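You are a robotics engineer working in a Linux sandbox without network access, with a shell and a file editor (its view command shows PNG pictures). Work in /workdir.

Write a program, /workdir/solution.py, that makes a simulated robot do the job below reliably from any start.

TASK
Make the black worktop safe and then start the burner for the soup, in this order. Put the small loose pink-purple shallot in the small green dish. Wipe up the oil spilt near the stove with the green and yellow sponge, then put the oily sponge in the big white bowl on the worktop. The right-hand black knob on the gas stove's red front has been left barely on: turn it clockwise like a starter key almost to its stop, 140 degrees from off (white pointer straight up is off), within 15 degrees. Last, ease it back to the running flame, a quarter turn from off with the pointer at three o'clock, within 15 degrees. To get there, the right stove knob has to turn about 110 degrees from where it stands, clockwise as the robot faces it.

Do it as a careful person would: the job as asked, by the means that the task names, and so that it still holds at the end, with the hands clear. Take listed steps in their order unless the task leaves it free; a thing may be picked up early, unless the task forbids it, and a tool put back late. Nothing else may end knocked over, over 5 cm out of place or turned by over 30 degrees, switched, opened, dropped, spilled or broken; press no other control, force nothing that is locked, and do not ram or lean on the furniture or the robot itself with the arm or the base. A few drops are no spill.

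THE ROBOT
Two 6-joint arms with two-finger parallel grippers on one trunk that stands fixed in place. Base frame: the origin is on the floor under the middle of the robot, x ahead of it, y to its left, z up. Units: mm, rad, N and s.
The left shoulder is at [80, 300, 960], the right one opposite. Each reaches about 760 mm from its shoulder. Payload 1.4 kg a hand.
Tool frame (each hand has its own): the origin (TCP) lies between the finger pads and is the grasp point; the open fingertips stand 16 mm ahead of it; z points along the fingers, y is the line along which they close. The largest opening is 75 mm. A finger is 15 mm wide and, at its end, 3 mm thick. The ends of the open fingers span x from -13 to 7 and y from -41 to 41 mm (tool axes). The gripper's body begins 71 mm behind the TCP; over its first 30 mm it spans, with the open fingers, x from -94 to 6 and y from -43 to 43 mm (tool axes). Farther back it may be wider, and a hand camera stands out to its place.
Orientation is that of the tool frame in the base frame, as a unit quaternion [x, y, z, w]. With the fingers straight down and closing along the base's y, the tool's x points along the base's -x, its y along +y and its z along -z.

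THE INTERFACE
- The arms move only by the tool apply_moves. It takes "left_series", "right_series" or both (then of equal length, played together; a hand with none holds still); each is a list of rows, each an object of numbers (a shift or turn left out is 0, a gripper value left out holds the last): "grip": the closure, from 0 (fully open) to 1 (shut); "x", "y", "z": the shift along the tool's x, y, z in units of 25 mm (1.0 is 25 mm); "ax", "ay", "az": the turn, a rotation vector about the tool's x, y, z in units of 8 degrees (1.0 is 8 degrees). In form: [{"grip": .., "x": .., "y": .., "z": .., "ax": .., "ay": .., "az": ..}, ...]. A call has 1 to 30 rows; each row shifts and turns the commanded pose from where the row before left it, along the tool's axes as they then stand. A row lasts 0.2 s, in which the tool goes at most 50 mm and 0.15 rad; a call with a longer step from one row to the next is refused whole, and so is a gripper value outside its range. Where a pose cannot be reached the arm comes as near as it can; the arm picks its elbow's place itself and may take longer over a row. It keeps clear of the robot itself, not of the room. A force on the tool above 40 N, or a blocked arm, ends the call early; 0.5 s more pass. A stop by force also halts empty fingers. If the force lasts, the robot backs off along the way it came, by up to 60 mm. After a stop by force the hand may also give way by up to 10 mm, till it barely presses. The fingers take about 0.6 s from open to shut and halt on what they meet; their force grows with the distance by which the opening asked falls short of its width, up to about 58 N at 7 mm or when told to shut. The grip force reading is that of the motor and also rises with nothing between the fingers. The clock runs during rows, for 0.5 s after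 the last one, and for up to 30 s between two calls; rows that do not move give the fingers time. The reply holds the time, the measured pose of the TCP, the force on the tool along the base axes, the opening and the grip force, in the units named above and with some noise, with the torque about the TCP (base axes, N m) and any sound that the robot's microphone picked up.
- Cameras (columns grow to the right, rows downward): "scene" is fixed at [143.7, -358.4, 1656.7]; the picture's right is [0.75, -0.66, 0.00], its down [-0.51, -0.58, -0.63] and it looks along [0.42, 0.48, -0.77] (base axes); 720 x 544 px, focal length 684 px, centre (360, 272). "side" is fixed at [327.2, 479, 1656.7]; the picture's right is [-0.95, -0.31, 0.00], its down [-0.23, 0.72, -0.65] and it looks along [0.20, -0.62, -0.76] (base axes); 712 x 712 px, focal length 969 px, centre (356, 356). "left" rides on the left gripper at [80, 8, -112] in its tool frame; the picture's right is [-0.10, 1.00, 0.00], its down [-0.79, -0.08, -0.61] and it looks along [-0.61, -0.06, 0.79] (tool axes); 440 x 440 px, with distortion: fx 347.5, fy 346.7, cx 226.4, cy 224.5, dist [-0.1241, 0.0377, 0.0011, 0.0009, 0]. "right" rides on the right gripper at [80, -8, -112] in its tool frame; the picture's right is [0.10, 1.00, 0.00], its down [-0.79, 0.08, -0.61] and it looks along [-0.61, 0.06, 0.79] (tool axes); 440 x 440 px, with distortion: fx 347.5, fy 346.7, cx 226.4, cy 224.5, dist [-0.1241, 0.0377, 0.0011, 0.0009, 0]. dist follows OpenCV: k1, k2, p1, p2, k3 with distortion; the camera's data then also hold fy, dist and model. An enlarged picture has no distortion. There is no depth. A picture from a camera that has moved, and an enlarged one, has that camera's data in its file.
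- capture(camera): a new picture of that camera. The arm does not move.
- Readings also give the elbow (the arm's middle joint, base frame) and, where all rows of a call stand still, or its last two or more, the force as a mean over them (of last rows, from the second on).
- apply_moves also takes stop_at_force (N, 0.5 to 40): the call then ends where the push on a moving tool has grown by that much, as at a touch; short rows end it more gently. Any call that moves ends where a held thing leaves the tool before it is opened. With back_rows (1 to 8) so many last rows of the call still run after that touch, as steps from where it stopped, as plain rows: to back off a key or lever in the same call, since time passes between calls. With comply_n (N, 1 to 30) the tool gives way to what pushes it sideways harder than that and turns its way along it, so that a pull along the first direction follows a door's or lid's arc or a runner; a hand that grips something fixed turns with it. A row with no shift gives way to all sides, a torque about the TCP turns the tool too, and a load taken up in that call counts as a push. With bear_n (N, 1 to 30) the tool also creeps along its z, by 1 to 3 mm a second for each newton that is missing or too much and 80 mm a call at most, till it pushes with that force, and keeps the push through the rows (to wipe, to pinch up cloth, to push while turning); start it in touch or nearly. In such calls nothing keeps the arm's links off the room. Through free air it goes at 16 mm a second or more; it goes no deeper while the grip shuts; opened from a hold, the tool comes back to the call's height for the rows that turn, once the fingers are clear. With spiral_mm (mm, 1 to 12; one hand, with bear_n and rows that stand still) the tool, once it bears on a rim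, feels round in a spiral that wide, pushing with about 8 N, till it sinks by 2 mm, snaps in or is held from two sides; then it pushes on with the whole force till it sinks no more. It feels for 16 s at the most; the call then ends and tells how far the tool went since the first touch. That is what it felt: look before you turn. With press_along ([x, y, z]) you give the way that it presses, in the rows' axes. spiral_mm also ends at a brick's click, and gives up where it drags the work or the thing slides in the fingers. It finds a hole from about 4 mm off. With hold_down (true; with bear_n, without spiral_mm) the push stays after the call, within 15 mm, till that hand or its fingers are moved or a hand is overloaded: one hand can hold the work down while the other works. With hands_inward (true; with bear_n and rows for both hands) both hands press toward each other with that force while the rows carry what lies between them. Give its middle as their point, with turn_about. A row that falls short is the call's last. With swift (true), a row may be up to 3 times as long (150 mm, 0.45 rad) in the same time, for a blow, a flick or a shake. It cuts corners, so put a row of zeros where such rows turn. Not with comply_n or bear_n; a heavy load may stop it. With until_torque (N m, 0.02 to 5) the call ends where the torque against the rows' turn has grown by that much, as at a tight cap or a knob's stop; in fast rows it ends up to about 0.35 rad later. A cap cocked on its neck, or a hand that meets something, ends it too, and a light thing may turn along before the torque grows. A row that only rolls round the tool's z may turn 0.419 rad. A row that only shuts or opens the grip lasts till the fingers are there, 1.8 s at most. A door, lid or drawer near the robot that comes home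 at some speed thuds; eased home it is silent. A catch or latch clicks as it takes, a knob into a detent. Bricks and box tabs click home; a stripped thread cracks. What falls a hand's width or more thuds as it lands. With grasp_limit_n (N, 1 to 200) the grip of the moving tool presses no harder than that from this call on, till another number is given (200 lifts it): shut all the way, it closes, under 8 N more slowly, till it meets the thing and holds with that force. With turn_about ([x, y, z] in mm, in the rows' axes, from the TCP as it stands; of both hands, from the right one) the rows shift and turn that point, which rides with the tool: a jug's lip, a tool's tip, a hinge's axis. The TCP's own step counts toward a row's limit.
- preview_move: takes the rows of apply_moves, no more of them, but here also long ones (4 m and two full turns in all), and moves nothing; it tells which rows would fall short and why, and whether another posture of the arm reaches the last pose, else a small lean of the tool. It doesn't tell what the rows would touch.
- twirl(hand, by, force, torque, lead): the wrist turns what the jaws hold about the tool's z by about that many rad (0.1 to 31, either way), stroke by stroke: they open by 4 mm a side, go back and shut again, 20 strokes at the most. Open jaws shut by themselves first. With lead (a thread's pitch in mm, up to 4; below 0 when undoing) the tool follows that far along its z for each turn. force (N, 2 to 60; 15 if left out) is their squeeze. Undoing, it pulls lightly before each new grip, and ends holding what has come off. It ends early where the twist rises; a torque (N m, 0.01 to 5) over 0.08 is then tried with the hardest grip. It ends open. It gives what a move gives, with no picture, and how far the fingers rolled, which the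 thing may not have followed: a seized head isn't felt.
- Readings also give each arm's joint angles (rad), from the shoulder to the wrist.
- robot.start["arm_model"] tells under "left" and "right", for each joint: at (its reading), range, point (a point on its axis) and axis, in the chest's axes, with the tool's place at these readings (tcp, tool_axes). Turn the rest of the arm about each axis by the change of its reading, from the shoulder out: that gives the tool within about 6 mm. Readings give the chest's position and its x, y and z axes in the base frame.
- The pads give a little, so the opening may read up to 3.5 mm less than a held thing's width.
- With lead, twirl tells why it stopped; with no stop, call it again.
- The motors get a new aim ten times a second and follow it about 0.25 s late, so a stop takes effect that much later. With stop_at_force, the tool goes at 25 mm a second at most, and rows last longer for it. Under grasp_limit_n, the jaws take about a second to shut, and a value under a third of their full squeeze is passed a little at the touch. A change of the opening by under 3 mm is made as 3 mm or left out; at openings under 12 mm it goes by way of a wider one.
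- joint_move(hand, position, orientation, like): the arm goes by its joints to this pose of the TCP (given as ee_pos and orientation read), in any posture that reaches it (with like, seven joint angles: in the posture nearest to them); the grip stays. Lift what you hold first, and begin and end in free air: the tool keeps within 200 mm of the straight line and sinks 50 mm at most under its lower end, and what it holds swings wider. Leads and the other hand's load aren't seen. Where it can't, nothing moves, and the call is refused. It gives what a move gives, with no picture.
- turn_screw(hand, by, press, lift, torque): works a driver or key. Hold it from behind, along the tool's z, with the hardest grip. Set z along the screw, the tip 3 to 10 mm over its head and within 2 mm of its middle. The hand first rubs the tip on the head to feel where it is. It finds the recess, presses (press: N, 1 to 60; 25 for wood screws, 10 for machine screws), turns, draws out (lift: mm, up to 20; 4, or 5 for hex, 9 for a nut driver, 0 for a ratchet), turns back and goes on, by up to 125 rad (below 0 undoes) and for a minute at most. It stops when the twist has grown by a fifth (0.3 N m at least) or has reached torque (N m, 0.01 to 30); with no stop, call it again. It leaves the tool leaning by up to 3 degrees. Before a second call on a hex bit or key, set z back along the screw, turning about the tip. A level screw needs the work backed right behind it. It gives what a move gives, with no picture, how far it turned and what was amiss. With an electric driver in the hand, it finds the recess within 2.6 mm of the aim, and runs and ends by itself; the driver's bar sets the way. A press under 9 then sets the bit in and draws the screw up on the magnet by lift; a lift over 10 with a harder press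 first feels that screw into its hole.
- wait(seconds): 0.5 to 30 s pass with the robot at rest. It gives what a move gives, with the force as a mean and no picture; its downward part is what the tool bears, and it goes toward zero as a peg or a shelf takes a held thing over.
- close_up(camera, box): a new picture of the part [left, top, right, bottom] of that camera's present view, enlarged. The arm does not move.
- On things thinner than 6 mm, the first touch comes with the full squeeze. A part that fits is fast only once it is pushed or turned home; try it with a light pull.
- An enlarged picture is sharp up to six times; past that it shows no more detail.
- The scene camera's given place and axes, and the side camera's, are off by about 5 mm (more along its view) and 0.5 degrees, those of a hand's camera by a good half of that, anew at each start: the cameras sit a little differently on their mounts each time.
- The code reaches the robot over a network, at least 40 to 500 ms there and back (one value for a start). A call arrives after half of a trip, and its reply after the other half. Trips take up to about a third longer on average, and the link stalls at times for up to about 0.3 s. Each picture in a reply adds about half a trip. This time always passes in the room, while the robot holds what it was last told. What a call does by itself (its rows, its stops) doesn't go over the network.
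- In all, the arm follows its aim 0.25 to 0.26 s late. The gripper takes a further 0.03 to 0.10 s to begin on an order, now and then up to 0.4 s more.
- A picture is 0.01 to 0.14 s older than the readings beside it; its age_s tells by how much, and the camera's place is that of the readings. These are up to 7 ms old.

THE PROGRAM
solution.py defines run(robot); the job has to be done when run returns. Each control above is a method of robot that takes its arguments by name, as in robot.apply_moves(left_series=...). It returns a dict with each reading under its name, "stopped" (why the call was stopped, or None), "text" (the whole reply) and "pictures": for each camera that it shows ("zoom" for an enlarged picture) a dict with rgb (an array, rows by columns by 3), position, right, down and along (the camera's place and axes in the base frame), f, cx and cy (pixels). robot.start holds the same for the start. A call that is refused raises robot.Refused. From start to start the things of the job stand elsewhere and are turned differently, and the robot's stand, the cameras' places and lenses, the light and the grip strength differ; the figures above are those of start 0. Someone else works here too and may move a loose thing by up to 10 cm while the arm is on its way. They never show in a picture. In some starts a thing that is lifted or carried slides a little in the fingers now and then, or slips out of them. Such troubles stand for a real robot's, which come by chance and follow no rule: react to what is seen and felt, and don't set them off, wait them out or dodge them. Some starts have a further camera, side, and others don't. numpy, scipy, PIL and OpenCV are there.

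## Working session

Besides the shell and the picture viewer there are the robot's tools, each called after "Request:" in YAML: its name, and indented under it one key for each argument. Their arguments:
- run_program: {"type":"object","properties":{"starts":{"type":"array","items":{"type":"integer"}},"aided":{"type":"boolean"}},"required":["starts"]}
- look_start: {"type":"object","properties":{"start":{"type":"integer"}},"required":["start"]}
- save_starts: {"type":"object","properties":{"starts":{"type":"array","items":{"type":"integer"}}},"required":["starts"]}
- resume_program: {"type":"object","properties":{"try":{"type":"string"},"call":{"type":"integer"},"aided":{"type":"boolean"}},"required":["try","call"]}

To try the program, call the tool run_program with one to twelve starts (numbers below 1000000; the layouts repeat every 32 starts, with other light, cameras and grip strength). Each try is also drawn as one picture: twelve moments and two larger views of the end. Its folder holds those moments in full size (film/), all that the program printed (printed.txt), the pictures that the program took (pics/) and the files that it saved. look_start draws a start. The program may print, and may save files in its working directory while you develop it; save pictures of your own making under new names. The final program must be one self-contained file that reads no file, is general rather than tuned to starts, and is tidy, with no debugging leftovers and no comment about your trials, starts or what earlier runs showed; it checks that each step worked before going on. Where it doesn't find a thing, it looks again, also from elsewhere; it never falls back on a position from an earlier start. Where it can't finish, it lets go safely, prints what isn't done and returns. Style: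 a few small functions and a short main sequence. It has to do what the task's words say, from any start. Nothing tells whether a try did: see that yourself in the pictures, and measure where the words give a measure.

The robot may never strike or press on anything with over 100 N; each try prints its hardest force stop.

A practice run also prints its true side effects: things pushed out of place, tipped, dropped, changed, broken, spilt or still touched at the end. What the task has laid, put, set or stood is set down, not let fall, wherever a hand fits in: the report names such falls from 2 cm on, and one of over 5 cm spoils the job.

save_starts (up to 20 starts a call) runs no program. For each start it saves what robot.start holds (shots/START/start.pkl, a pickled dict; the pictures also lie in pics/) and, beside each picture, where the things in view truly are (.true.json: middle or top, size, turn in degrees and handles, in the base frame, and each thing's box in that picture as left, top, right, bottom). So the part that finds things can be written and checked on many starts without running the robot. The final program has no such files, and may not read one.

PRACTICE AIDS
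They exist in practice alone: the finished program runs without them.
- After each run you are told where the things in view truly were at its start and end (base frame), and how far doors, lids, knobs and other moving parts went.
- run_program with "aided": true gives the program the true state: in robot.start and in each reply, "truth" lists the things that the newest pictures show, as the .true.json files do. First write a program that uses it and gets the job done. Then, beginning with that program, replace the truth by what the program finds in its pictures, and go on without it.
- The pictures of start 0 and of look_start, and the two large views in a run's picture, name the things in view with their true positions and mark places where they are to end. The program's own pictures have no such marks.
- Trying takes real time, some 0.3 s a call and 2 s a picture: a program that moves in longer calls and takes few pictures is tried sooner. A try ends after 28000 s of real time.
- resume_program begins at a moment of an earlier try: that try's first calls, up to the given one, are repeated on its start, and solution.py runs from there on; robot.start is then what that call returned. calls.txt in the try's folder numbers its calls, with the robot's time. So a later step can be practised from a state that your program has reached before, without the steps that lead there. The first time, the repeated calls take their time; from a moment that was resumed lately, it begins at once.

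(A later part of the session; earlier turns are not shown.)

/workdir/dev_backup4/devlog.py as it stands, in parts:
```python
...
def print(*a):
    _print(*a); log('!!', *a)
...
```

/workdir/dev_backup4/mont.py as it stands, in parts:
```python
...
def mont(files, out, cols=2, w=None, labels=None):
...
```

Request:
run_program:
  starts: [128,130,131,138,143,147,148,150,154,155,157,158]

```text
start 128: the program ran to its end; ended at 222 s after 128 calls; force stops 0; side effects: none; picture: runs/015_start128/film.png
truly, at the start (base frame, mm): shallot middle [527.0, -100.0, 833.0], turned -33.0 degrees; sauce dish middle [645.0, -208.0, 831.0], turned -10.0 degrees; sponge middle [535.0, -196.0, 836.0]; noodle bowl middle [720.0, -50.0, 862.0], turned -90.0 degrees; right stove knob middle [603.0, 190.0, 892.0], turned to 30.0 degrees (shut 0.0, open 150.0); pot holder cloth middle [545.0, 265.0, 821.0], its own corners [[501.0, 367.0, 821.0], [492.0, 167.0, 821.0], [591.0, 163.0, 822.0], [600.0, 362.0, 821.0]], 100% lying open; bag of garlic middle [553.0, -380.0, 860.0], turned -90.0 degrees; lotus seed jar middle [610.0, -462.0, 885.0], turned -71.0 degrees; hand cream tube middle [560.0, -530.0, 935.0], turned -80.0 degrees; stove rag middle [546.0, 537.0, 821.0], its own corners [[479.0, 627.0, 821.0], [514.0, 431.0, 821.0], [612.0, 447.0, 822.0], [577.0, 644.0, 821.0]], 100% lying open; rice sack middle [290.0, -410.0, 597.0], turned -90.0 degrees; fermented tofu jar middle [637.0, -536.0, 870.0], turned -90.0 degrees; candied fruit tin middle [730.0, -380.0, 895.0], turned -80.0 degrees; bag of bags middle [449.0, -441.0, 601.0], turned -90.0 degrees; lime soda can middle [550.0, -630.0, 885.0], turned -75.0 degrees; bag of rice crackers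 middle [731.0, -380.0, 1020.0], turned -80.0 degrees
truly, at the end (base frame, mm): shallot middle [653.0, -204.0, 838.0], turned -55.0 degrees; sauce dish middle [645.0, -208.0, 831.0], turned -10.0 degrees; sponge middle [720.0, -55.0, 860.0]; noodle bowl middle [718.0, -51.0, 862.0], turned -92.0 degrees; right stove knob middle [603.0, 190.0, 892.0], turned to 95.0 degrees (shut 0.0, open 150.0); pot holder cloth middle [545.0, 265.0, 821.0], its own corners [[501.0, 367.0, 821.0], [492.0, 167.0, 821.0], [591.0, 163.0, 822.0], [600.0, 362.0, 821.0]], 100% lying open; bag of garlic middle [553.0, -380.0, 860.0], turned -90.0 degrees; lotus seed jar middle [610.0, -462.0, 885.0], turned -71.0 degrees; hand cream tube middle [560.0, -530.0, 935.0], turned -80.0 degrees; bag of rice crackers middle [731.0, -380.0, 1020.0], turned -80.0 degrees; stove rag middle [546.0, 537.0, 821.0], its own corners [[479.0, 627.0, 821.0], [514.0, 431.0, 821.0], [612.0, 447.0, 822.0], [577.0, 644.0, 821.0]], 100% lying open; spatula middle [765.0, -190.0, 968.0], turned -90.0 degrees; candied fruit tin middle [730.0, -380.0, 895.0], turned -80.0 degrees; spatula middle [775.0, -190.0, 975.0], turned -90.0 degrees; spatula middle [785.0, -190.0, 982.0], turned -90.0 degrees; fermented tofu jar middle [637.0, -536.0, 870.0], turned -90.0 degrees
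truly, parts that move: right stove knob turns from 0 (shut) to 150 (open) degrees: 30 at the start, 30 to 137.8 on the way, 95 at the end

start 130: the program ran to its end; ended at 351 s after 162 calls; force stops 0; side effects: none; picture: runs/015_start130/film.png
truly, at the start (base frame, mm): shallot middle [609.0, -147.0, 833.0], turned 100.0 degrees; sauce dish middle [730.0, -250.0, 831.0], turned -90.0 degrees; sponge middle [585.0, -239.0, 836.0]; noodle bowl middle [770.0, -100.0, 862.0], turned -90.0 degrees; right stove knob middle [653.0, 140.0, 892.0], turned to 30.0 degrees (shut 0.0, open 150.0); pot holder cloth middle [595.0, 215.0, 821.0], its own corners [[551.0, 317.0, 821.0], [542.0, 117.0, 821.0], [641.0, 113.0, 822.0], [650.0, 312.0, 821.0]], 100% lying open; bag of garlic middle [603.0, -430.0, 860.0], turned -90.0 degrees; stove rag middle [596.0, 487.0, 821.0], its own corners [[529.0, 577.0, 821.0], [564.0, 381.0, 821.0], [662.0, 397.0, 822.0], [627.0, 594.0, 821.0]], 100% lying open; rice sack middle [340.0, -460.0, 597.0], turned -90.0 degrees; tan hand towel middle [286.0, 593.0, 800.0], its own corners [[159.0, 619.0, 714.0], [356.0, 487.0, 713.0], [443.0, 623.0, 824.0], [244.0, 750.0, 823.0]], 64% lying open; lotus seed jar middle [660.0, -512.0, 885.0], turned -71.0 degrees; hand cream tube middle [610.0, -580.0, 935.0], turned -80.0 degrees; bag of bags middle [499.0, -491.0, 601.0], turned -90.0 degrees; left stove knob middle [653.0, 610.0, 892.0], turned to 0.0 degrees (shut 0.0, open 150.0); candied fruit tin middle [780.0, -430.0, 895.0], turned -80.0 degrees; fermented tofu jar middle [687.0, -586.0, 870.0], turned -90.0 degrees
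truly, at the end (base frame, mm): shallot middle [720.0, -254.0, 838.0], turned 104.0 degrees; sauce dish middle [730.0, -250.0, 831.0], turned -90.0 degrees; sponge middle [767.0, -101.0, 860.0]; noodle bowl middle [767.0, -99.0, 862.0], turned -87.0 degrees; right stove knob middle [653.0, 140.0, 892.0], turned to 91.9 degrees (shut 0.0, open 150.0); pot holder cloth middle [595.0, 215.0, 821.0], its own corners [[551.0, 317.0, 821.0], [542.0, 117.0, 821.0], [641.0, 113.0, 822.0], [650.0, 312.0, 821.0]], 100% lying open; bag of garlic middle [603.0, -430.0, 860.0], turned -90.0 degrees; stove rag middle [596.0, 487.0, 821.0], its own corners [[529.0, 577.0, 821.0], [564.0, 381.0, 821.0], [662.0, 397.0, 822.0], [627.0, 594.0, 821.0]], 100% lying open; lotus seed jar middle [660.0, -512.0, 885.0], turned -71.0 degrees; hand cream tube middle [610.0, -580.0, 935.0], turned -80.0 degrees; tan hand towel middle [286.0, 593.0, 800.0], its own corners [[159.0, 619.0, 714.0], [356.0, 487.0, 713.0], [443.0, 623.0, 824.0], [244.0, 750.0, 823.0]], 64% lying open; spatula middle [815.0, -240.0, 968.0], turned -90.0 degrees; bag of rice crackers middle [781.0, -430.0, 1020.0], turned -80.0 degrees; spatula middle [825.0, -240.0, 975.0], turned -90.0 degrees; candied fruit tin middle [780.0, -430.0, 895.0], turned -80.0 degrees; rice sack middle [340.0, -460.0, 597.0], turned -90.0 degrees
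truly, parts that move: right stove knob turns from 0 (shut) to 150 (open) degrees: 30 at the start, 30 to 138.2 on the way, 91.9 at the end; left stove knob turns from 0 (shut) to 150 (open) degrees: 0 at the start, 0 to 0 on the way, 0 at the end
Trying again, as the sponge has slipped out of the fingers.

start 131: the program ran to its end; ended at 262 s after 131 calls; force stops 0; side effects: sponge was let fall 3 cm into its place; picture: runs/015_start131/film.png
truly, at the start (base frame, mm): shallot middle [557.0, -167.0, 833.0], turned -78.0 degrees; sauce dish middle [730.0, -200.0, 831.0], turned -90.0 degrees; sponge middle [600.0, -251.0, 836.0]; noodle bowl middle [770.0, -50.0, 862.0], turned -90.0 degrees; right stove knob middle [653.0, 190.0, 892.0], turned to 30.0 degrees (shut 0.0, open 150.0); pot holder cloth middle [595.0, 265.0, 821.0], its own corners [[551.0, 367.0, 821.0], [542.0, 167.0, 821.0], [641.0, 163.0, 822.0], [650.0, 362.0, 821.0]], 100% lying open; bag of garlic middle [603.0, -380.0, 860.0], turned -90.0 degrees; rice sack middle [340.0, -410.0, 597.0], turned -90.0 degrees; lotus seed jar middle [660.0, -462.0, 885.0], turned -71.0 degrees; stove rag middle [596.0, 537.0, 821.0], its own corners [[529.0, 627.0, 821.0], [564.0, 431.0, 821.0], [662.0, 447.0, 822.0], [627.0, 644.0, 821.0]], 100% lying open; hand cream tube middle [610.0, -530.0, 935.0], turned -80.0 degrees; bag of bags middle [499.0, -441.0, 601.0], turned -90.0 degrees; tan hand towel middle [286.0, 643.0, 800.0], its own corners [[159.0, 669.0, 714.0], [356.0, 537.0, 713.0], [443.0, 673.0, 824.0], [244.0, 800.0, 823.0]], 64% lying open; fermented tofu jar middle [687.0, -536.0, 870.0], turned -90.0 degrees; lime soda can middle [600.0, -630.0, 885.0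], turned -75.0 degrees; candied fruit tin middle [780.0, -380.0, 895.0], turned -80.0 degrees
truly, at the end (base frame, mm): shallot middle [740.0, -202.0, 838.0], turned -98.0 degrees; sauce dish middle [730.0, -201.0, 831.0], turned -90.0 degrees; sponge middle [767.0, -53.0, 860.0]; noodle bowl middle [767.0, -50.0, 862.0], turned -86.0 degrees; right stove knob middle [653.0, 190.0, 892.0], turned to 89.9 degrees (shut 0.0, open 150.0); pot holder cloth middle [595.0, 265.0, 821.0], its own corners [[551.0, 367.0, 821.0], [542.0, 167.0, 821.0], [641.0, 163.0, 822.0], [650.0, 362.0, 821.0]], 100% lying open; bag of garlic middle [603.0, -380.0, 860.0], turned -90.0 degrees; lotus seed jar middle [660.0, -462.0, 885.0], turned -71.0 degrees; hand cream tube middle [610.0, -530.0, 935.0], turned -80.0 degrees; stove rag middle [596.0, 537.0, 821.0], its own corners [[529.0, 627.0, 821.0], [564.0, 431.0, 821.0], [662.0, 447.0, 822.0], [627.0, 644.0, 821.0]], 100% lying open; bag of rice crackers middle [781.0, -380.0, 1020.0], turned -80.0 degrees; rice sack middle [340.0, -410.0, 597.0], turned -90.0 degrees; candied fruit tin middle [780.0, -380.0, 895.0], turned -80.0 degrees; spatula middle [815.0, -190.0, 968.0], turned -90.0 degrees; fermented tofu jar middle [687.0, -536.0, 870.0], turned -90.0 degrees; spatula middle [825.0, -190.0, 975.0], turned -90.0 degrees
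truly, parts that move: right stove knob turns from 0 (shut) to 150 (open) degrees: 30 at the start, 30 to 135.5 on the way, 89.9 at the end

start 138: the program ran to its end; ended at 268 s after 130 calls; force stops 0; side effects: none; picture: runs/015_start138/film.png
truly, at the start (base frame, mm): shallot middle [578.0, -79.0, 833.0], turned 12.0 degrees; sauce dish middle [680.0, -200.0, 831.0], turned -90.0 degrees; sponge middle [571.0, -211.0, 836.0]; noodle bowl middle [720.0, -50.0, 862.0], turned -90.0 degrees; right stove knob middle [603.0, 190.0, 892.0], turned to 30.0 degrees (shut 0.0, open 150.0); pot holder cloth middle [545.0, 265.0, 821.0], its own corners [[501.0, 367.0, 821.0], [492.0, 167.0, 821.0], [591.0, 163.0, 822.0], [600.0, 362.0, 821.0]], 100% lying open; bag of garlic middle [553.0, -380.0, 860.0], turned -90.0 degrees; lotus seed jar middle [610.0, -462.0, 885.0], turned -71.0 degrees; stove rag middle [546.0, 537.0, 821.0], its own corners [[479.0, 627.0, 821.0], [514.0, 431.0, 821.0], [612.0, 447.0, 822.0], [577.0, 644.0, 821.0]], 100% lying open; hand cream tube middle [560.0, -530.0, 935.0], turned -80.0 degrees; rice sack middle [290.0, -410.0, 597.0], turned -90.0 degrees; candied fruit tin middle [730.0, -380.0, 895.0], turned -80.0 degrees; bag of bags middle [449.0, -441.0, 601.0], turned -90.0 degrees; bag of rice crackers middle [731.0, -380.0, 1020.0], turned -80.0 degrees; tan hand towel middle [236.0, 643.0, 800.0], its own corners [[109.0, 669.0, 714.0], [306.0, 537.0, 713.0], [393.0, 673.0, 824.0], [194.0, 800.0, 823.0]], 64% lying open; spatula middle [765.0, -190.0, 968.0], turned -90.0 degrees
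truly, at the end (base frame, mm): shallot middle [677.0, -203.0, 840.0], turned 26.0 degrees; sauce dish middle [680.0, -200.0, 831.0], turned -90.0 degrees; sponge middle [714.0, -55.0, 861.0]; noodle bowl middle [717.0, -50.0, 862.0], turned -84.0 degrees; right stove knob middle [603.0, 190.0, 892.0], turned to 93.3 degrees (shut 0.0, open 150.0); pot holder cloth middle [545.0, 265.0, 821.0], its own corners [[501.0, 367.0, 821.0], [492.0, 167.0, 821.0], [591.0, 163.0, 822.0], [600.0, 362.0, 821.0]], 100% lying open; bag of garlic middle [553.0, -380.0, 860.0], turned -90.0 degrees; lotus seed jar middle [610.0, -462.0, 885.0], turned -71.0 degrees; hand cream tube middle [560.0, -530.0, 935.0], turned -80.0 degrees; bag of rice crackers middle [731.0, -380.0, 1020.0], turned -80.0 degrees; stove rag middle [546.0, 537.0, 821.0], its own corners [[479.0, 627.0, 821.0], [514.0, 431.0, 821.0], [612.0, 447.0, 822.0], [577.0, 644.0, 821.0]], 100% lying open; candied fruit tin middle [730.0, -380.0, 895.0], turned -80.0 degrees; spatula middle [765.0, -190.0, 968.0], turned -90.0 degrees; spatula middle [775.0, -190.0, 975.0], turned -90.0 degrees; spatula middle [785.0, -190.0, 982.0], turned -90.0 degrees; small pot middle [795.0, 200.0, 1025.0], turned -80.0 degrees
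truly, parts that move: right stove knob turns from 0 (shut) to 150 (open) degrees: 30 at the start, 30 to 134.9 on the way, 93.3 at the end

start 143: the program ran to its end; ended at 243 s after 130 calls; force stops 0; side effects: none; picture: runs/015_start143/film.png
truly, at the start (base frame, mm): shallot middle [526.0, -116.0, 833.0], turned 176.0 degrees; sauce dish middle [680.0, -200.0, 831.0], turned -90.0 degrees; sponge middle [538.0, -205.0, 836.0]; noodle bowl middle [746.0, -26.0, 862.0], turned 173.0 degrees; right stove knob middle [603.0, 190.0, 892.0], turned to 30.0 degrees (shut 0.0, open 150.0); pot holder cloth middle [545.0, 265.0, 821.0], its own corners [[501.0, 367.0, 821.0], [492.0, 167.0, 821.0], [591.0, 163.0, 822.0], [600.0, 362.0, 821.0]], 100% lying open; bag of garlic middle [553.0, -380.0, 860.0], turned -90.0 degrees; lotus seed jar middle [610.0, -462.0, 885.0], turned -71.0 degrees; hand cream tube middle [560.0, -530.0, 935.0], turned -80.0 degrees; stove rag middle [546.0, 537.0, 821.0], its own corners [[479.0, 627.0, 821.0], [514.0, 431.0, 821.0], [612.0, 447.0, 822.0], [577.0, 644.0, 821.0]], 100% lying open; rice sack middle [290.0, -410.0, 597.0], turned -90.0 degrees; fermented tofu jar middle [637.0, -536.0, 870.0], turned -90.0 degrees; candied fruit tin middle [730.0, -380.0, 895.0], turned -80.0 degrees; bag of bags middle [449.0, -441.0, 601.0], turned -90.0 degrees; bag of rice crackers middle [731.0, -380.0, 1020.0], turned -80.0 degrees; spatula middle [765.0, -190.0, 968.0], turned -90.0 degrees
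truly, at the end (base frame, mm): shallot middle [668.0, -207.0, 839.0], turned 153.0 degrees; sauce dish middle [680.0, -200.0, 831.0], turned -90.0 degrees; sponge middle [746.0, -30.0, 860.0]; noodle bowl middle [744.0, -28.0, 862.0], turned 169.0 degrees; right stove knob middle [603.0, 190.0, 892.0], turned to 94.8 degrees (shut 0.0, open 150.0); pot holder cloth middle [545.0, 265.0, 821.0], its own corners [[501.0, 367.0, 821.0], [492.0, 167.0, 821.0], [591.0, 163.0, 822.0], [600.0, 362.0, 821.0]], 100% lying open; bag of garlic middle [553.0, -380.0, 860.0], turned -90.0 degrees; lotus seed jar middle [610.0, -462.0, 885.0], turned -71.0 degrees; hand cream tube middle [560.0, -530.0, 935.0], turned -80.0 degrees; bag of rice crackers middle [731.0, -380.0, 1020.0], turned -80.0 degrees; stove rag middle [546.0, 537.0, 821.0], its own corners [[479.0, 627.0, 821.0], [514.0, 431.0, 821.0], [612.0, 447.0, 822.0], [577.0, 644.0, 821.0]], 100% lying open; candied fruit tin middle [730.0, -380.0, 895.0], turned -80.0 degrees; spatula middle [765.0, -190.0, 968.0], turned -90.0 degrees; spatula middle [775.0, -190.0, 975.0], turned -90.0 degrees; spatula middle [785.0, -190.0, 982.0], turned -90.0 degrees; fermented tofu jar middle [637.0, -536.0, 870.0], turned -90.0 degrees
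truly, parts that move: right stove knob turns from 0 (shut) to 150 (open) degrees: 30 at the start, 30 to 138.3 on the way, 94.8 at the end

start 147: the program ran to its end; ended at 315 s after 189 calls; force stops 0; side effects: sponge was let fall 2 cm into its place; picture: runs/015_start147/film.png
truly, at the start (base frame, mm): shallot middle [522.0, -131.0, 833.0], turned -173.0 degrees; sauce dish middle [680.0, -250.0, 831.0], turned -90.0 degrees; sponge middle [552.0, -233.0, 836.0]; noodle bowl middle [759.0, -75.0, 862.0], turned 4.0 degrees; right stove knob middle [603.0, 140.0, 892.0], turned to 30.0 degrees (shut 0.0, open 150.0); pot holder cloth middle [545.0, 215.0, 821.0], its own corners [[501.0, 317.0, 821.0], [492.0, 117.0, 821.0], [591.0, 113.0, 822.0], [600.0, 312.0, 821.0]], 100% lying open; bag of garlic middle [553.0, -430.0, 860.0], turned -90.0 degrees; stove rag middle [546.0, 487.0, 821.0], its own corners [[479.0, 577.0, 821.0], [514.0, 381.0, 821.0], [612.0, 397.0, 822.0], [577.0, 594.0, 821.0]], 100% lying open; lotus seed jar middle [610.0, -512.0, 885.0], turned -71.0 degrees; hand cream tube middle [560.0, -580.0, 935.0], turned -80.0 degrees; rice sack middle [290.0, -460.0, 597.0], turned -90.0 degrees; tan hand towel middle [236.0, 593.0, 800.0], its own corners [[109.0, 619.0, 714.0], [306.0, 487.0, 713.0], [393.0, 623.0, 824.0], [194.0, 750.0, 823.0]], 64% lying open; candied fruit tin middle [730.0, -430.0, 895.0], turned -80.0 degrees; fermented tofu jar middle [637.0, -586.0, 870.0], turned -90.0 degrees; bag of bags middle [449.0, -491.0, 601.0], turned -90.0 degrees; left stove knob middle [603.0, 610.0, 892.0], turned to 0.0 degrees (shut 0.0, open 150.0)
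truly, at the end (base frame, mm): shallot middle [681.0, -260.0, 838.0], turned -171.0 degrees; sauce dish middle [680.0, -250.0, 831.0], turned -90.0 degrees; sponge middle [748.0, -78.0, 861.0]; noodle bowl middle [751.0, -80.0, 862.0], turned -9.0 degrees; right stove knob middle [603.0, 140.0, 892.0], turned to 93.9 degrees (shut 0.0, open 150.0); pot holder cloth middle [545.0, 215.0, 821.0], its own corners [[501.0, 317.0, 821.0], [492.0, 117.0, 821.0], [591.0, 113.0, 822.0], [600.0, 312.0, 821.0]], 100% lying open; bag of garlic middle [553.0, -430.0, 860.0], turned -90.0 degrees; stove rag middle [546.0, 487.0, 821.0], its own corners [[479.0, 577.0, 821.0], [514.0, 381.0, 821.0], [612.0, 397.0, 822.0], [577.0, 594.0, 821.0]], 100% lying open; lotus seed jar middle [610.0, -512.0, 885.0], turned -71.0 degrees; hand cream tube middle [560.0, -580.0, 935.0], turned -80.0 degrees; spatula middle [765.0, -240.0, 968.0], turned -90.0 degrees; spatula middle [775.0, -240.0, 975.0], turned -90.0 degrees; bag of rice crackers middle [731.0, -430.0, 1020.0], turned -80.0 degrees; spatula middle [785.0, -240.0, 982.0], turned -90.0 degrees; candied fruit tin middle [730.0, -430.0, 895.0], turned -80.0 degrees; small pot middle [795.0, 150.0, 1025.0], turned -80.0 degrees
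truly, parts that move: right stove knob turns from 0 (shut) to 150 (open) degrees: 30 at the start, 30 to 135.3 on the way, 93.9 at the end; left stove knob turns from 0 (shut) to 150 (open) degrees: 0 at the start, 0 to 0 on the way, 0 at the end
Trying again, as some oil is left.
Trying again, as the sponge has slipped out of the fingers.

start 148: the program ran to its end; ended at 232 s after 129 calls; force stops 0; side effects: none; picture: runs/015_start148/film.png
truly, at the start (base frame, mm): shallot middle [590.0, -91.0, 833.0], turned 164.0 degrees; sauce dish middle [680.0, -200.0, 831.0], turned -90.0 degrees; sponge middle [546.0, -268.0, 836.0]; noodle bowl middle [720.0, -50.0, 862.0], turned -90.0 degrees; right stove knob middle [603.0, 190.0, 892.0], turned to 30.0 degrees (shut 0.0, open 150.0); pot holder cloth middle [545.0, 265.0, 821.0], its own corners [[501.0, 367.0, 821.0], [492.0, 167.0, 821.0], [591.0, 163.0, 822.0], [600.0, 362.0, 821.0]], 100% lying open; bag of garlic middle [553.0, -380.0, 860.0], turned -90.0 degrees; lotus seed jar middle [610.0, -462.0, 885.0], turned -71.0 degrees; hand cream tube middle [560.0, -530.0, 935.0], turned -80.0 degrees; stove rag middle [546.0, 537.0, 821.0], its own corners [[479.0, 627.0, 821.0], [514.0, 431.0, 821.0], [612.0, 447.0, 822.0], [577.0, 644.0, 821.0]], 100% lying open; rice sack middle [290.0, -410.0, 597.0], turned -90.0 degrees; fermented tofu jar middle [637.0, -536.0, 870.0], turned -90.0 degrees; candied fruit tin middle [730.0, -380.0, 895.0], turned -80.0 degrees; bag of bags middle [449.0, -441.0, 601.0], turned -90.0 degrees; lime soda can middle [550.0, -630.0, 885.0], turned -75.0 degrees; bag of rice crackers middle [731.0, -380.0, 1020.0], turned -80.0 degrees
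truly, at the end (base frame, mm): shallot middle [671.0, -207.0, 838.0], turned 130.0 degrees; sauce dish middle [680.0, -200.0, 831.0], turned -90.0 degrees; sponge middle [743.0, -60.0, 861.0]; noodle bowl middle [745.0, -61.0, 862.0], turned -102.0 degrees; right stove knob middle [603.0, 190.0, 892.0], turned to 93.1 degrees (shut 0.0, open 150.0); pot holder cloth middle [545.0, 265.0, 821.0], its own corners [[501.0, 367.0, 821.0], [492.0, 167.0, 821.0], [591.0, 163.0, 822.0], [600.0, 362.0, 821.0]], 100% lying open; bag of garlic middle [553.0, -380.0, 860.0], turned -90.0 degrees; lotus seed jar middle [610.0, -462.0, 885.0], turned -71.0 degrees; hand cream tube middle [560.0, -530.0, 935.0], turned -80.0 degrees; bag of rice crackers middle [731.0, -380.0, 1020.0], turned -80.0 degrees; stove rag middle [546.0, 537.0, 821.0], its own corners [[479.0, 627.0, 821.0], [514.0, 431.0, 821.0], [612.0, 447.0, 822.0], [577.0, 644.0, 821.0]], 100% lying open; candied fruit tin middle [730.0, -380.0, 895.0], turned -80.0 degrees; spatula middle [765.0, -190.0, 968.0], turned -90.0 degrees; spatula middle [775.0, -190.0, 975.0], turned -90.0 degrees; fermented tofu jar middle [637.0, -536.0, 870.0], turned -90.0 degrees; spatula middle [785.0, -190.0, 982.0], turned -90.0 degrees
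truly, parts that move: right stove knob turns from 0 (shut) to 150 (open) degrees: 30 at the start, 30 to 135 on the way, 93.1 at the end

start 150: the program ran to its end; ended at 216 s after 131 calls; force stops 0; side effects: none; picture: runs/015_start150/film.png
truly, at the start (base frame, mm): shallot middle [534.0, -147.0, 833.0], turned 119.0 degrees; sauce dish middle [680.0, -250.0, 831.0], turned -90.0 degrees; sponge middle [541.0, -259.0, 836.0]; noodle bowl middle [713.0, -74.0, 862.0], turned 179.0 degrees; right stove knob middle [603.0, 140.0, 892.0], turned to 30.0 degrees (shut 0.0, open 150.0); pot holder cloth middle [545.0, 215.0, 821.0], its own corners [[501.0, 317.0, 821.0], [492.0, 117.0, 821.0], [591.0, 113.0, 822.0], [600.0, 312.0, 821.0]], 100% lying open; bag of garlic middle [553.0, -430.0, 860.0], turned -90.0 degrees; stove rag middle [546.0, 487.0, 821.0], its own corners [[479.0, 577.0, 821.0], [514.0, 381.0, 821.0], [612.0, 397.0, 822.0], [577.0, 594.0, 821.0]], 100% lying open; lotus seed jar middle [610.0, -512.0, 885.0], turned -71.0 degrees; hand cream tube middle [560.0, -580.0, 935.0], turned -80.0 degrees; rice sack middle [290.0, -460.0, 597.0], turned -90.0 degrees; tan hand towel middle [236.0, 593.0, 800.0], its own corners [[109.0, 619.0, 714.0], [306.0, 487.0, 713.0], [393.0, 623.0, 824.0], [194.0, 750.0, 823.0]], 64% lying open; candied fruit tin middle [730.0, -430.0, 895.0], turned -80.0 degrees; fermented tofu jar middle [637.0, -586.0, 870.0], turned -90.0 degrees; bag of bags middle [449.0, -491.0, 601.0], turned -90.0 degrees; left stove knob middle [603.0, 610.0, 892.0], turned to 0.0 degrees (shut 0.0, open 150.0)
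truly, at the end (base frame, mm): shallot middle [676.0, -257.0, 838.0], turned 134.0 degrees; sauce dish middle [680.0, -250.0, 831.0], turned -90.0 degrees; sponge middle [708.0, -71.0, 861.0]; noodle bowl middle [711.0, -74.0, 862.0], turned 178.0 degrees; right stove knob middle [603.0, 140.0, 892.0], turned to 93.7 degrees (shut 0.0, open 150.0); pot holder cloth middle [545.0, 215.0, 821.0], its own corners [[501.0, 317.0, 821.0], [492.0, 117.0, 821.0], [591.0, 113.0, 822.0], [600.0, 312.0, 821.0]], 100% lying open; bag of garlic middle [553.0, -430.0, 860.0], turned -90.0 degrees; stove rag middle [546.0, 487.0, 821.0], its own corners [[479.0, 577.0, 821.0], [514.0, 381.0, 821.0], [612.0, 397.0, 822.0], [577.0, 594.0, 821.0]], 100% lying open; lotus seed jar middle [610.0, -512.0, 885.0], turned -71.0 degrees; spatula middle [765.0, -240.0, 968.0], turned -90.0 degrees; hand cream tube middle [560.0, -580.0, 935.0], turned -80.0 degrees; spatula middle [775.0, -240.0, 975.0], turned -90.0 degrees; bag of rice crackers middle [731.0, -430.0, 1020.0], turned -80.0 degrees; spatula middle [785.0, -240.0, 982.0], turned -90.0 degrees; candied fruit tin middle [730.0, -430.0, 895.0], turned -80.0 degrees; small pot middle [795.0, 150.0, 1025.0], turned -80.0 degrees
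truly, parts that move: right stove knob turns from 0 (shut) to 150 (open) degrees: 30 at the start, 30 to 136.8 on the way, 93.7 at the end; left stove knob turns from 0 (shut) to 150 (open) degrees: 0 at the start, 0 to 0 on the way, 0 at the end

start 154: the program ran to its end; ended at 266 s after 147 calls; force stops 0; side effects: none; picture: runs/015_start154/film.png
truly, at the start (base frame, mm): shallot middle [591.0, -176.0, 833.0], turned -73.0 degrees; sauce dish middle [680.0, -250.0, 831.0], turned -90.0 degrees; sponge middle [572.0, -284.0, 836.0]; noodle bowl middle [720.0, -100.0, 862.0], turned -90.0 degrees; right stove knob middle [603.0, 140.0, 892.0], turned to 30.0 degrees (shut 0.0, open 150.0); pot holder cloth middle [545.0, 215.0, 821.0], its own corners [[501.0, 317.0, 821.0], [492.0, 117.0, 821.0], [591.0, 113.0, 822.0], [600.0, 312.0, 821.0]], 100% lying open; bag of garlic middle [553.0, -430.0, 860.0], turned -90.0 degrees; stove rag middle [546.0, 487.0, 821.0], its own corners [[479.0, 577.0, 821.0], [514.0, 381.0, 821.0], [612.0, 397.0, 822.0], [577.0, 594.0, 821.0]], 100% lying open; lotus seed jar middle [610.0, -512.0, 885.0], turned -71.0 degrees; hand cream tube middle [560.0, -580.0, 935.0], turned -80.0 degrees; rice sack middle [290.0, -460.0, 597.0], turned -90.0 degrees; tan hand towel middle [236.0, 593.0, 800.0], its own corners [[109.0, 619.0, 714.0], [306.0, 487.0, 713.0], [393.0, 623.0, 824.0], [194.0, 750.0, 823.0]], 64% lying open; candied fruit tin middle [730.0, -430.0, 895.0], turned -80.0 degrees; fermented tofu jar middle [637.0, -586.0, 870.0], turned -90.0 degrees; left stove knob middle [603.0, 610.0, 892.0], turned to 0.0 degrees (shut 0.0, open 150.0); bag of bags middle [449.0, -491.0,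 601.0], turned -90.0 degrees
truly, at the end (base frame, mm): shallot middle [691.0, -250.0, 838.0], turned -79.0 degrees; sauce dish middle [680.0, -250.0, 831.0], turned -90.0 degrees; sponge middle [724.0, -101.0, 861.0]; noodle bowl middle [718.0, -100.0, 862.0], turned -87.0 degrees; right stove knob middle [603.0, 140.0, 892.0], turned to 91.8 degrees (shut 0.0, open 150.0); pot holder cloth middle [545.0, 215.0, 821.0], its own corners [[501.0, 317.0, 821.0], [492.0, 117.0, 821.0], [591.0, 113.0, 822.0], [600.0, 312.0, 821.0]], 100% lying open; bag of garlic middle [553.0, -430.0, 860.0], turned -90.0 degrees; stove rag middle [546.0, 487.0, 821.0], its own corners [[479.0, 577.0, 821.0], [514.0, 381.0, 821.0], [612.0, 397.0, 822.0], [577.0, 594.0, 821.0]], 100% lying open; lotus seed jar middle [610.0, -512.0, 885.0], turned -71.0 degrees; hand cream tube middle [560.0, -580.0, 935.0], turned -80.0 degrees; spatula middle [765.0, -240.0, 968.0], turned -90.0 degrees; spatula middle [775.0, -240.0, 975.0], turned -90.0 degrees; bag of rice crackers middle [731.0, -430.0, 1020.0], turned -80.0 degrees; spatula middle [785.0, -240.0, 982.0], turned -90.0 degrees; candied fruit tin middle [730.0, -430.0, 895.0], turned -80.0 degrees; small pot middle [795.0, 150.0, 1025.0], turned -80.0 degrees
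truly, parts that move: right stove knob turns from 0 (shut) to 150 (open) degrees: 30 at the start, 30 to 137.4 on the way, 91.8 at the end; left stove knob turns from 0 (shut) to 150 (open) degrees: 0 at the start, 0 to 0 on the way, 0 at the end

start 155: the program ran to its end; ended at 242 s after 128 calls; force stops 0; side effects: none; picture: runs/015_start155/film.png
truly, at the start (base frame, mm): shallot middle [603.0, -99.0, 833.0], turned 18.0 degrees; sauce dish middle [680.0, -200.0, 831.0], turned -90.0 degrees; sponge middle [542.0, -205.0, 836.0]; noodle bowl middle [720.0, -50.0, 862.0], turned -90.0 degrees; right stove knob middle [603.0, 190.0, 892.0], turned to 30.0 degrees (shut 0.0, open 150.0); pot holder cloth middle [545.0, 265.0, 821.0], its own corners [[501.0, 367.0, 821.0], [492.0, 167.0, 821.0], [591.0, 163.0, 822.0], [600.0, 362.0, 821.0]], 100% lying open; bag of garlic middle [553.0, -380.0, 860.0], turned -90.0 degrees; lotus seed jar middle [610.0, -462.0, 885.0], turned -71.0 degrees; hand cream tube middle [560.0, -530.0, 935.0], turned -80.0 degrees; stove rag middle [546.0, 537.0, 821.0], its own corners [[479.0, 627.0, 821.0], [514.0, 431.0, 821.0], [612.0, 447.0, 822.0], [577.0, 644.0, 821.0]], 100% lying open; rice sack middle [290.0, -410.0, 597.0], turned -90.0 degrees; fermented tofu jar middle [637.0, -536.0, 870.0], turned -90.0 degrees; candied fruit tin middle [730.0, -380.0, 895.0], turned -80.0 degrees; bag of bags middle [449.0, -441.0, 601.0], turned -90.0 degrees; lime soda can middle [550.0, -630.0, 885.0], turned -75.0 degrees; bag of rice crackers middle [731.0, -380.0, 1020.0], turned -80.0 degrees
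truly, at the end (base frame, mm): shallot middle [673.0, -194.0, 838.0], turned 38.0 degrees; sauce dish middle [680.0, -200.0, 831.0], turned -90.0 degrees; sponge middle [721.0, -51.0, 860.0]; noodle bowl middle [718.0, -53.0, 862.0], turned -97.0 degrees; right stove knob middle [603.0, 190.0, 892.0], turned to 93.4 degrees (shut 0.0, open 150.0); pot holder cloth middle [545.0, 265.0, 821.0], its own corners [[501.0, 367.0, 821.0], [492.0, 167.0, 821.0], [591.0, 163.0, 822.0], [600.0, 362.0, 821.0]], 100% lying open; bag of garlic middle [553.0, -380.0, 860.0], turned -90.0 degrees; lotus seed jar middle [610.0, -462.0, 885.0], turned -71.0 degrees; hand cream tube middle [560.0, -530.0, 935.0], turned -80.0 degrees; stove rag middle [546.0, 537.0, 821.0], its own corners [[479.0, 627.0, 821.0], [514.0, 431.0, 821.0], [612.0, 447.0, 822.0], [577.0, 644.0, 821.0]], 100% lying open; bag of rice crackers middle [731.0, -380.0, 1020.0], turned -80.0 degrees; candied fruit tin middle [730.0, -380.0, 895.0], turned -80.0 degrees; spatula middle [765.0, -190.0, 968.0], turned -90.0 degrees; spatula middle [775.0, -190.0, 975.0], turned -90.0 degrees; spatula middle [785.0, -190.0, 982.0], turned -90.0 degrees; fermented tofu jar middle [637.0, -536.0, 870.0], turned -90.0 degrees
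truly, parts that move: right stove knob turns from 0 (shut) to 150 (open) degrees: 30 at the start, 30 to 134.6 on the way, 93.4 at the end

start 157: the program ran to its end; ended at 261 s after 142 calls; force stops 0; side effects: sponge was let fall 4 cm into its place; picture: runs/015_start157/film.png
truly, at the start (base frame, mm): shallot middle [500.0, -158.0, 833.0], turned -169.0 degrees; sauce dish middle [680.0, -200.0, 831.0], turned -90.0 degrees; sponge middle [587.0, -156.0, 836.0]; noodle bowl middle [752.0, -25.0, 862.0], turned -86.0 degrees; right stove knob middle [603.0, 190.0, 892.0], turned to 30.0 degrees (shut 0.0, open 150.0); pot holder cloth middle [545.0, 265.0, 821.0], its own corners [[501.0, 367.0, 821.0], [492.0, 167.0, 821.0], [591.0, 163.0, 822.0], [600.0, 362.0, 821.0]], 100% lying open; bag of garlic middle [553.0, -380.0, 860.0], turned -90.0 degrees; lotus seed jar middle [610.0, -462.0, 885.0], turned -71.0 degrees; stove rag middle [546.0, 537.0, 821.0], its own corners [[479.0, 627.0, 821.0], [514.0, 431.0, 821.0], [612.0, 447.0, 822.0], [577.0, 644.0, 821.0]], 100% lying open; hand cream tube middle [560.0, -530.0, 935.0], turned -80.0 degrees; rice sack middle [290.0, -410.0, 597.0], turned -90.0 degrees; fermented tofu jar middle [637.0, -536.0, 870.0], turned -90.0 degrees; candied fruit tin middle [730.0, -380.0, 895.0], turned -80.0 degrees; bag of bags middle [449.0, -441.0, 601.0], turned -90.0 degrees; lime soda can middle [550.0, -630.0, 885.0], turned -75.0 degrees; bag of rice crackers middle [731.0, -380.0, 1020.0], turned -80.0 degrees
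truly, at the end (base frame, mm): shallot middle [680.0, -211.0, 838.0], turned 172.0 degrees; sauce dish middle [680.0, -200.0, 831.0], turned -90.0 degrees; sponge middle [746.0, -24.0, 860.0]; noodle bowl middle [750.0, -26.0, 862.0], turned -90.0 degrees; right stove knob middle [603.0, 190.0, 892.0], turned to 94.3 degrees (shut 0.0, open 150.0); pot holder cloth middle [545.0, 265.0, 821.0], its own corners [[501.0, 367.0, 821.0], [492.0, 167.0, 821.0], [591.0, 163.0, 822.0], [600.0, 362.0, 821.0]], 100% lying open; bag of garlic middle [553.0, -380.0, 860.0], turned -90.0 degrees; lotus seed jar middle [610.0, -462.0, 885.0], turned -71.0 degrees; hand cream tube middle [560.0, -530.0, 935.0], turned -80.0 degrees; stove rag middle [546.0, 537.0, 821.0], its own corners [[479.0, 627.0, 821.0], [514.0, 431.0, 821.0], [612.0, 447.0, 822.0], [577.0, 644.0, 821.0]], 100% lying open; bag of rice crackers middle [731.0, -380.0, 1020.0], turned -80.0 degrees; candied fruit tin middle [730.0, -380.0, 895.0], turned -80.0 degrees; spatula middle [765.0, -190.0, 968.0], turned -90.0 degrees; spatula middle [775.0, -190.0, 975.0], turned -90.0 degrees; spatula middle [785.0, -190.0, 982.0], turned -90.0 degrees; fermented tofu jar middle [637.0, -536.0, 870.0], turned -90.0 degrees
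truly, parts that move: right stove knob turns from 0 (shut) to 150 (open) degrees: 30 at the start, 30 to 135.5 on the way, 94.3 at the end

start 158: the program ran to its end; ended at 239 s after 145 calls; force stops 0; side effects: none; picture: runs/015_start158/film.png
truly, at the start (base frame, mm): shallot middle [593.0, -193.0, 833.0], turned 144.0 degrees; sauce dish middle [680.0, -250.0, 831.0], turned -90.0 degrees; sponge middle [554.0, -297.0, 836.0]; noodle bowl middle [720.0, -100.0, 862.0], turned -90.0 degrees; right stove knob middle [603.0, 140.0, 892.0], turned to 30.0 degrees (shut 0.0, open 150.0); pot holder cloth middle [545.0, 215.0, 821.0], its own corners [[501.0, 317.0, 821.0], [492.0, 117.0, 821.0], [591.0, 113.0, 822.0], [600.0, 312.0, 821.0]], 100% lying open; bag of garlic middle [553.0, -430.0, 860.0], turned -90.0 degrees; stove rag middle [546.0, 487.0, 821.0], its own corners [[479.0, 577.0, 821.0], [514.0, 381.0, 821.0], [612.0, 397.0, 822.0], [577.0, 594.0, 821.0]], 100% lying open; lotus seed jar middle [610.0, -512.0, 885.0], turned -71.0 degrees; hand cream tube middle [560.0, -580.0, 935.0], turned -80.0 degrees; rice sack middle [290.0, -460.0, 597.0], turned -90.0 degrees; tan hand towel middle [236.0, 593.0, 800.0], its own corners [[109.0, 619.0, 714.0], [306.0, 487.0, 713.0], [393.0, 623.0, 824.0], [194.0, 750.0, 823.0]], 64% lying open; candied fruit tin middle [730.0, -430.0, 895.0], turned -80.0 degrees; fermented tofu jar middle [637.0, -586.0, 870.0], turned -90.0 degrees; bag of bags middle [449.0, -491.0, 601.0], turned -90.0 degrees; bag of rice crackers middle [731.0, -430.0, 1020.0], turned -80.0 degrees
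truly, at the end (base frame, mm): shallot middle [677.0, -258.0, 838.0], turned 152.0 degrees; sauce dish middle [680.0, -250.0, 831.0], turned -90.0 degrees; sponge middle [723.0, -100.0, 860.0]; noodle bowl middle [719.0, -100.0, 862.0], turned -92.0 degrees; right stove knob middle [603.0, 140.0, 892.0], turned to 92.9 degrees (shut 0.0, open 150.0); pot holder cloth middle [545.0, 215.0, 821.0], its own corners [[501.0, 317.0, 821.0], [492.0, 117.0, 821.0], [591.0, 113.0, 822.0], [600.0, 312.0, 821.0]], 100% lying open; bag of garlic middle [553.0, -430.0, 860.0], turned -90.0 degrees; stove rag middle [546.0, 487.0, 821.0], its own corners [[479.0, 577.0, 821.0], [514.0, 381.0, 821.0], [612.0, 397.0, 822.0], [577.0, 594.0, 821.0]], 100% lying open; lotus seed jar middle [610.0, -512.0, 885.0], turned -71.0 degrees; spatula middle [765.0, -240.0, 968.0], turned -90.0 degrees; hand cream tube middle [560.0, -580.0, 935.0], turned -80.0 degrees; spatula middle [775.0, -240.0, 975.0], turned -90.0 degrees; bag of rice crackers middle [731.0, -430.0, 1020.0], turned -80.0 degrees; spatula middle [785.0, -240.0, 982.0], turned -90.0 degrees; candied fruit tin middle [730.0, -430.0, 895.0], turned -80.0 degrees; small pot middle [795.0, 150.0, 1025.0], turned -80.0 degrees
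truly, parts that move: right stove knob turns from 0 (shut) to 150 (open) degrees: 30 at the start, 30 to 139.2 on the way, 92.9 at the end
```

```bash
cd /workdir && cp -r dev dev_backup5 && cp solution.py dev_backup5/solution_final_015.py && ls runs/015_start148 runs/015_start148/film && ls runs/015_start148/pics | head -8 && ls runs/015_start148/pics | wc -l && cat dev/oilm.py && cat dev/mont.py && sed -n 1,5p runs/015_start148/calls.txt | cut -c1-250
```

```text
runs/015_start148:
calls.txt
film
film.png
pics
printed.txt
solution.py

runs/015_start148/film:
00_0s.png
01_16s.png
02_33s.png
03_44s.png
04_60s.png
05_80s.png
06_100s.png
07_119s.png
08_143s.png
09_162s.png
10_195s.png
11_232s.png
000_left.json
000_left.png
000_right.json
000_right.png
000_scene.json
000_scene.png
000_side.json
000_side.png
74
"""oil before / after crops for runs: python3 dev/oilm.py 011"""
import sys,glob,cv2,numpy as np,os
cols=[]
for run in sorted(glob.glob(f'/workdir/runs/{sys.argv[1]}_start*')):
    ids=sorted(int(os.path.basename(f)[3:6]) for f in glob.glob(run+'/oil*.png'))
    if len(ids)<5: continue
    ims=[]
    for i in (ids[2],ids[-2],ids[-1]):
        im=cv2.imread(f'{run}/v{i:03d}.jpg')[10:170,120:340].astype(float); im=np.clip((im-np.median(im))*3+110,0,255).astype(np.uint8); ims.append(cv2.resize(im,(198,144),interpolation=cv2.INTER_AREA))
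    c=np.vstack(ims); cv2.putText(c,run.split('start')[-1],(3,14),0,.5,(0,255,255)); cols.append(c)
while len(cols)>6 and len(cols)%6: cols.append(cols[0]*0)
cv2.imwrite('/workdir/dev/m1.png',np.vstack([np.hstack(cols[i:i+6]) for i in range(0,len(cols),6)]))
import sys, cv2, numpy as np
def mont(files, out, cols=2, w=None, labels=None):
    ims=[cv2.imread(f) if isinstance(f,str) else f for f in files]
    if w: ims=[cv2.resize(i,(w,int(i.shape[0]*w/i.shape[1])),interpolation=cv2.INTER_AREA if w<i.shape[1] else cv2.INTER_CUBIC) for i in ims]
    H=max(i.shape[0] for i in ims); W=max(i.shape[1] for i in ims)
    rows=(len(ims)+cols-1)//cols
    o=np.zeros((rows*H,cols*W,3),np.uint8)
    for k,i in enumerate(ims):
        i=i.copy()
        lab=labels[k] if labels else (files[k][-30:] if isinstance(files[k],str) else str(k))
        cv2.putText(i,str(lab),(3,14),0,0.45,(0,255,255),1)
        o[k//cols*H:k//cols*H+i.shape[0],k%cols*W:k%cols*W+i.shape[1]]=i
    cv2.imwrite(out,o)
if __name__=='__main__':
    mont(sys.argv[4:],sys.argv[1],int(sys.argv[2]),int(sys.argv[3]) or None)
1 5.0 s apply_moves
2 5.2 s capture
3 8.4 s apply_moves
4 8.6 s capture
5 10.7 s apply_moves
```

View /workdir/runs/015_start148/film.png

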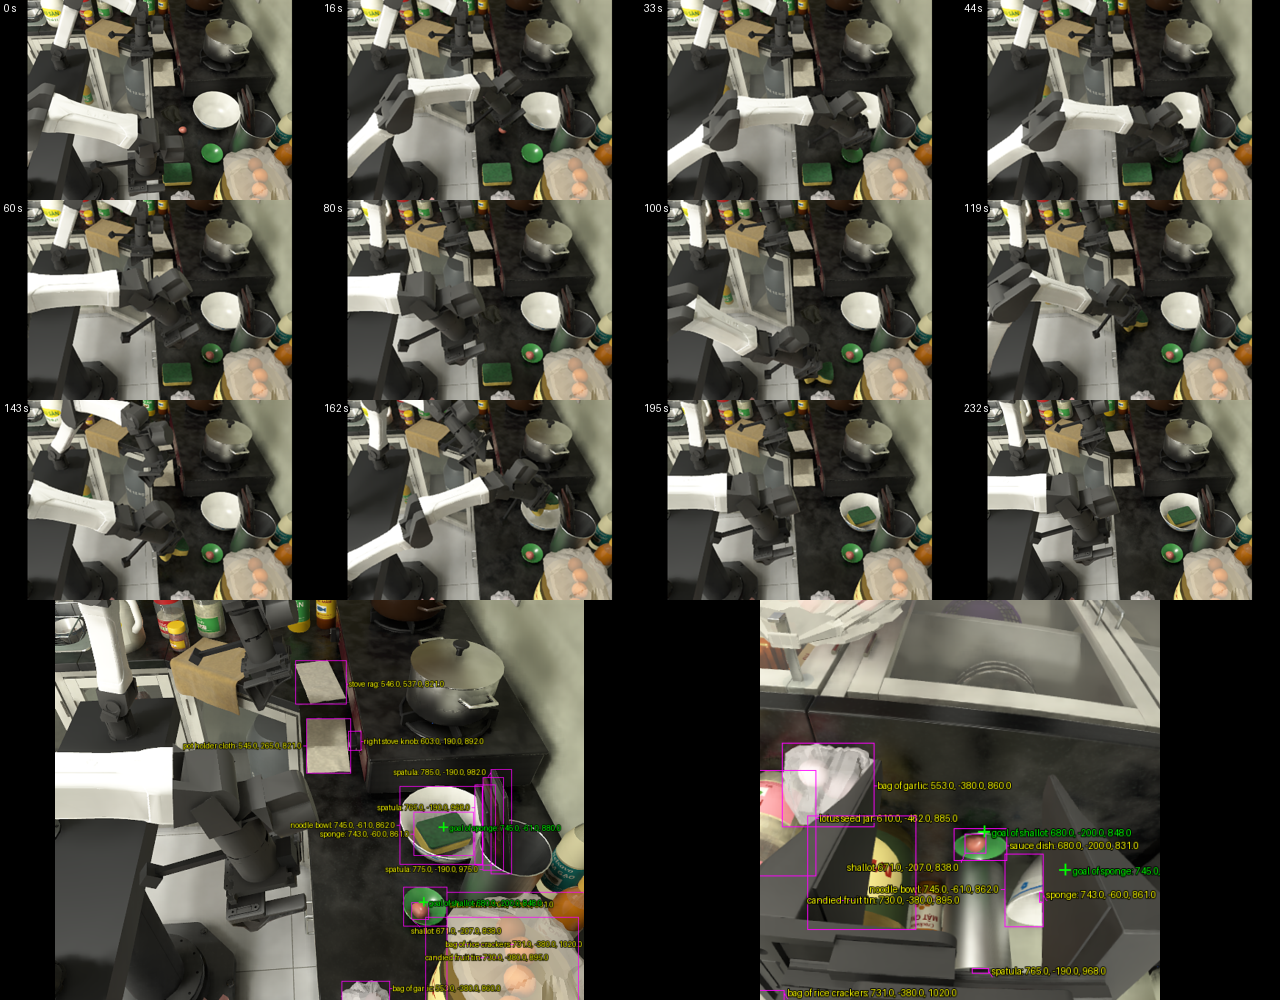

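```bash
cd /workdir && rm -f dev/m1.png && python3 - <<'E'
import cv2,glob,sys,numpy as np
sys.path.insert(0,'dev'); from mont import mont
fs=sorted(glob.glob('runs/015_start148/film/*.png'))
print(cv2.imread(fs[0]).shape)
ims=[cv2.imread(f)[170:470,330:720] for f in fs[:6]]
mont(ims,'dev/m1.png',3,None,[f.split('/')[-1] for f in fs[:6]])
E
sed -n 1,40p runs/015_start148/calls.txt | tr '\n' ';'; ls runs/015_start148/pics | grep png | tr '\n' ' '
```

```text
(400, 640, 3)
1 5.0 s apply_moves;2 5.2 s capture;3 8.4 s apply_moves;4 8.6 s capture;5 10.7 s apply_moves;6 13.5 s apply_moves;7 13.7 s capture;8 16.3 s apply_moves;9 17.6 s apply_moves;10 17.8 s capture;11 19.9 s apply_moves;12 21.2 s apply_moves;13 21.4 s capture;14 25.0 s apply_moves;15 26.8 s apply_moves;16 28.2 s apply_moves;17 31.2 s apply_moves;18 32.5 s apply_moves;19 32.7 s capture;20 34.7 s apply_moves;21 36.2 s apply_moves;22 37.5 s apply_moves;23 37.7 s capture;24 39.6 s apply_moves;25 41.1 s apply_moves;26 42.6 s apply_moves;27 43.8 s apply_moves;28 44.0 s capture;29 45.9 s apply_moves;30 48.0 s apply_moves;31 49.5 s apply_moves;32 51.0 s apply_moves;33 54.7 s apply_moves;34 56.6 s apply_moves;35 59.5 s apply_moves;36 59.7 s capture;37 64.0 s apply_moves;38 66.9 s apply_moves;39 67.1 s capture;40 69.4 s apply_moves;000_left.png 000_right.png 000_scene.png 000_side.png 003_right.png 005_right.png 009_right.png 013_right.png 016_right.png 025_right.png 029_right.png 036_right.png 046_right.png 051_right.png 053_right.png 056_right.png 058_right.png 064_right.png 066_right.png 068_right.png 072_right.png 103_left.png 105_left.png 107_left.png 111_left.png 117_left.png 122_left.png 133_right.png 137_left.png 140_left.png 142_left.png 145_left.png 148_left.png 150_left.png 151_left.png 154_left.png 158_left.png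 
```

View /workdir/dev/m1.png

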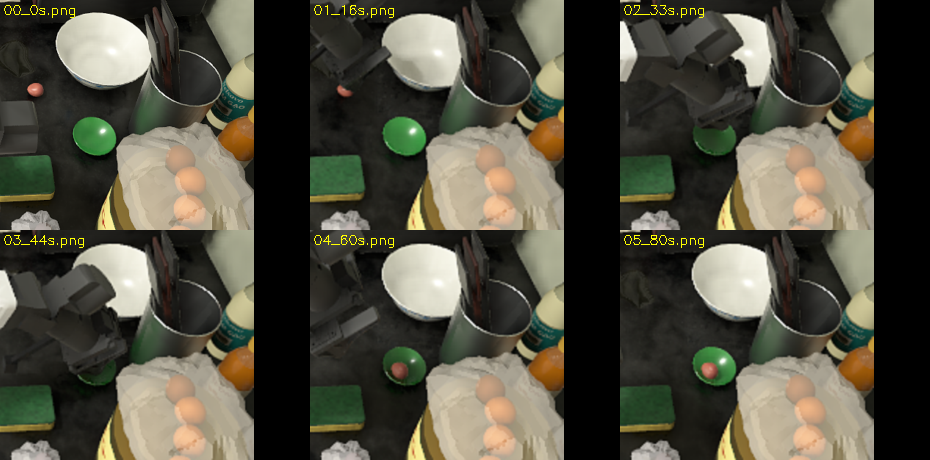

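```bash
cd /workdir && rm -f dev/m1.png && python3 dev/mont.py dev/m1.png 4 330 runs/015_start148/pics/{003,005,009,013}_right.png; for i in 003 005 009 013; do python3 -c "
import json;d=json.load(open('runs/015_start148/pics/${i}_right.json'));print({k:d[k] for k in d if k in('position','along')})"; done
```

```text
{'position': [300.7, -283.0, 1075.7], 'along': [0.9018, 0.1572, -0.4026]}
{'position': [383.5, -189.4, 1052.3], 'along': [0.8959, 0.3906, -0.2116]}
{'position': [472.3, -134.0, 963.4], 'along': [0.8739, 0.3889, -0.2917]}
{'position': [471.3, -137.2, 921.9], 'along': [0.8608, 0.4069, -0.3056]}
```

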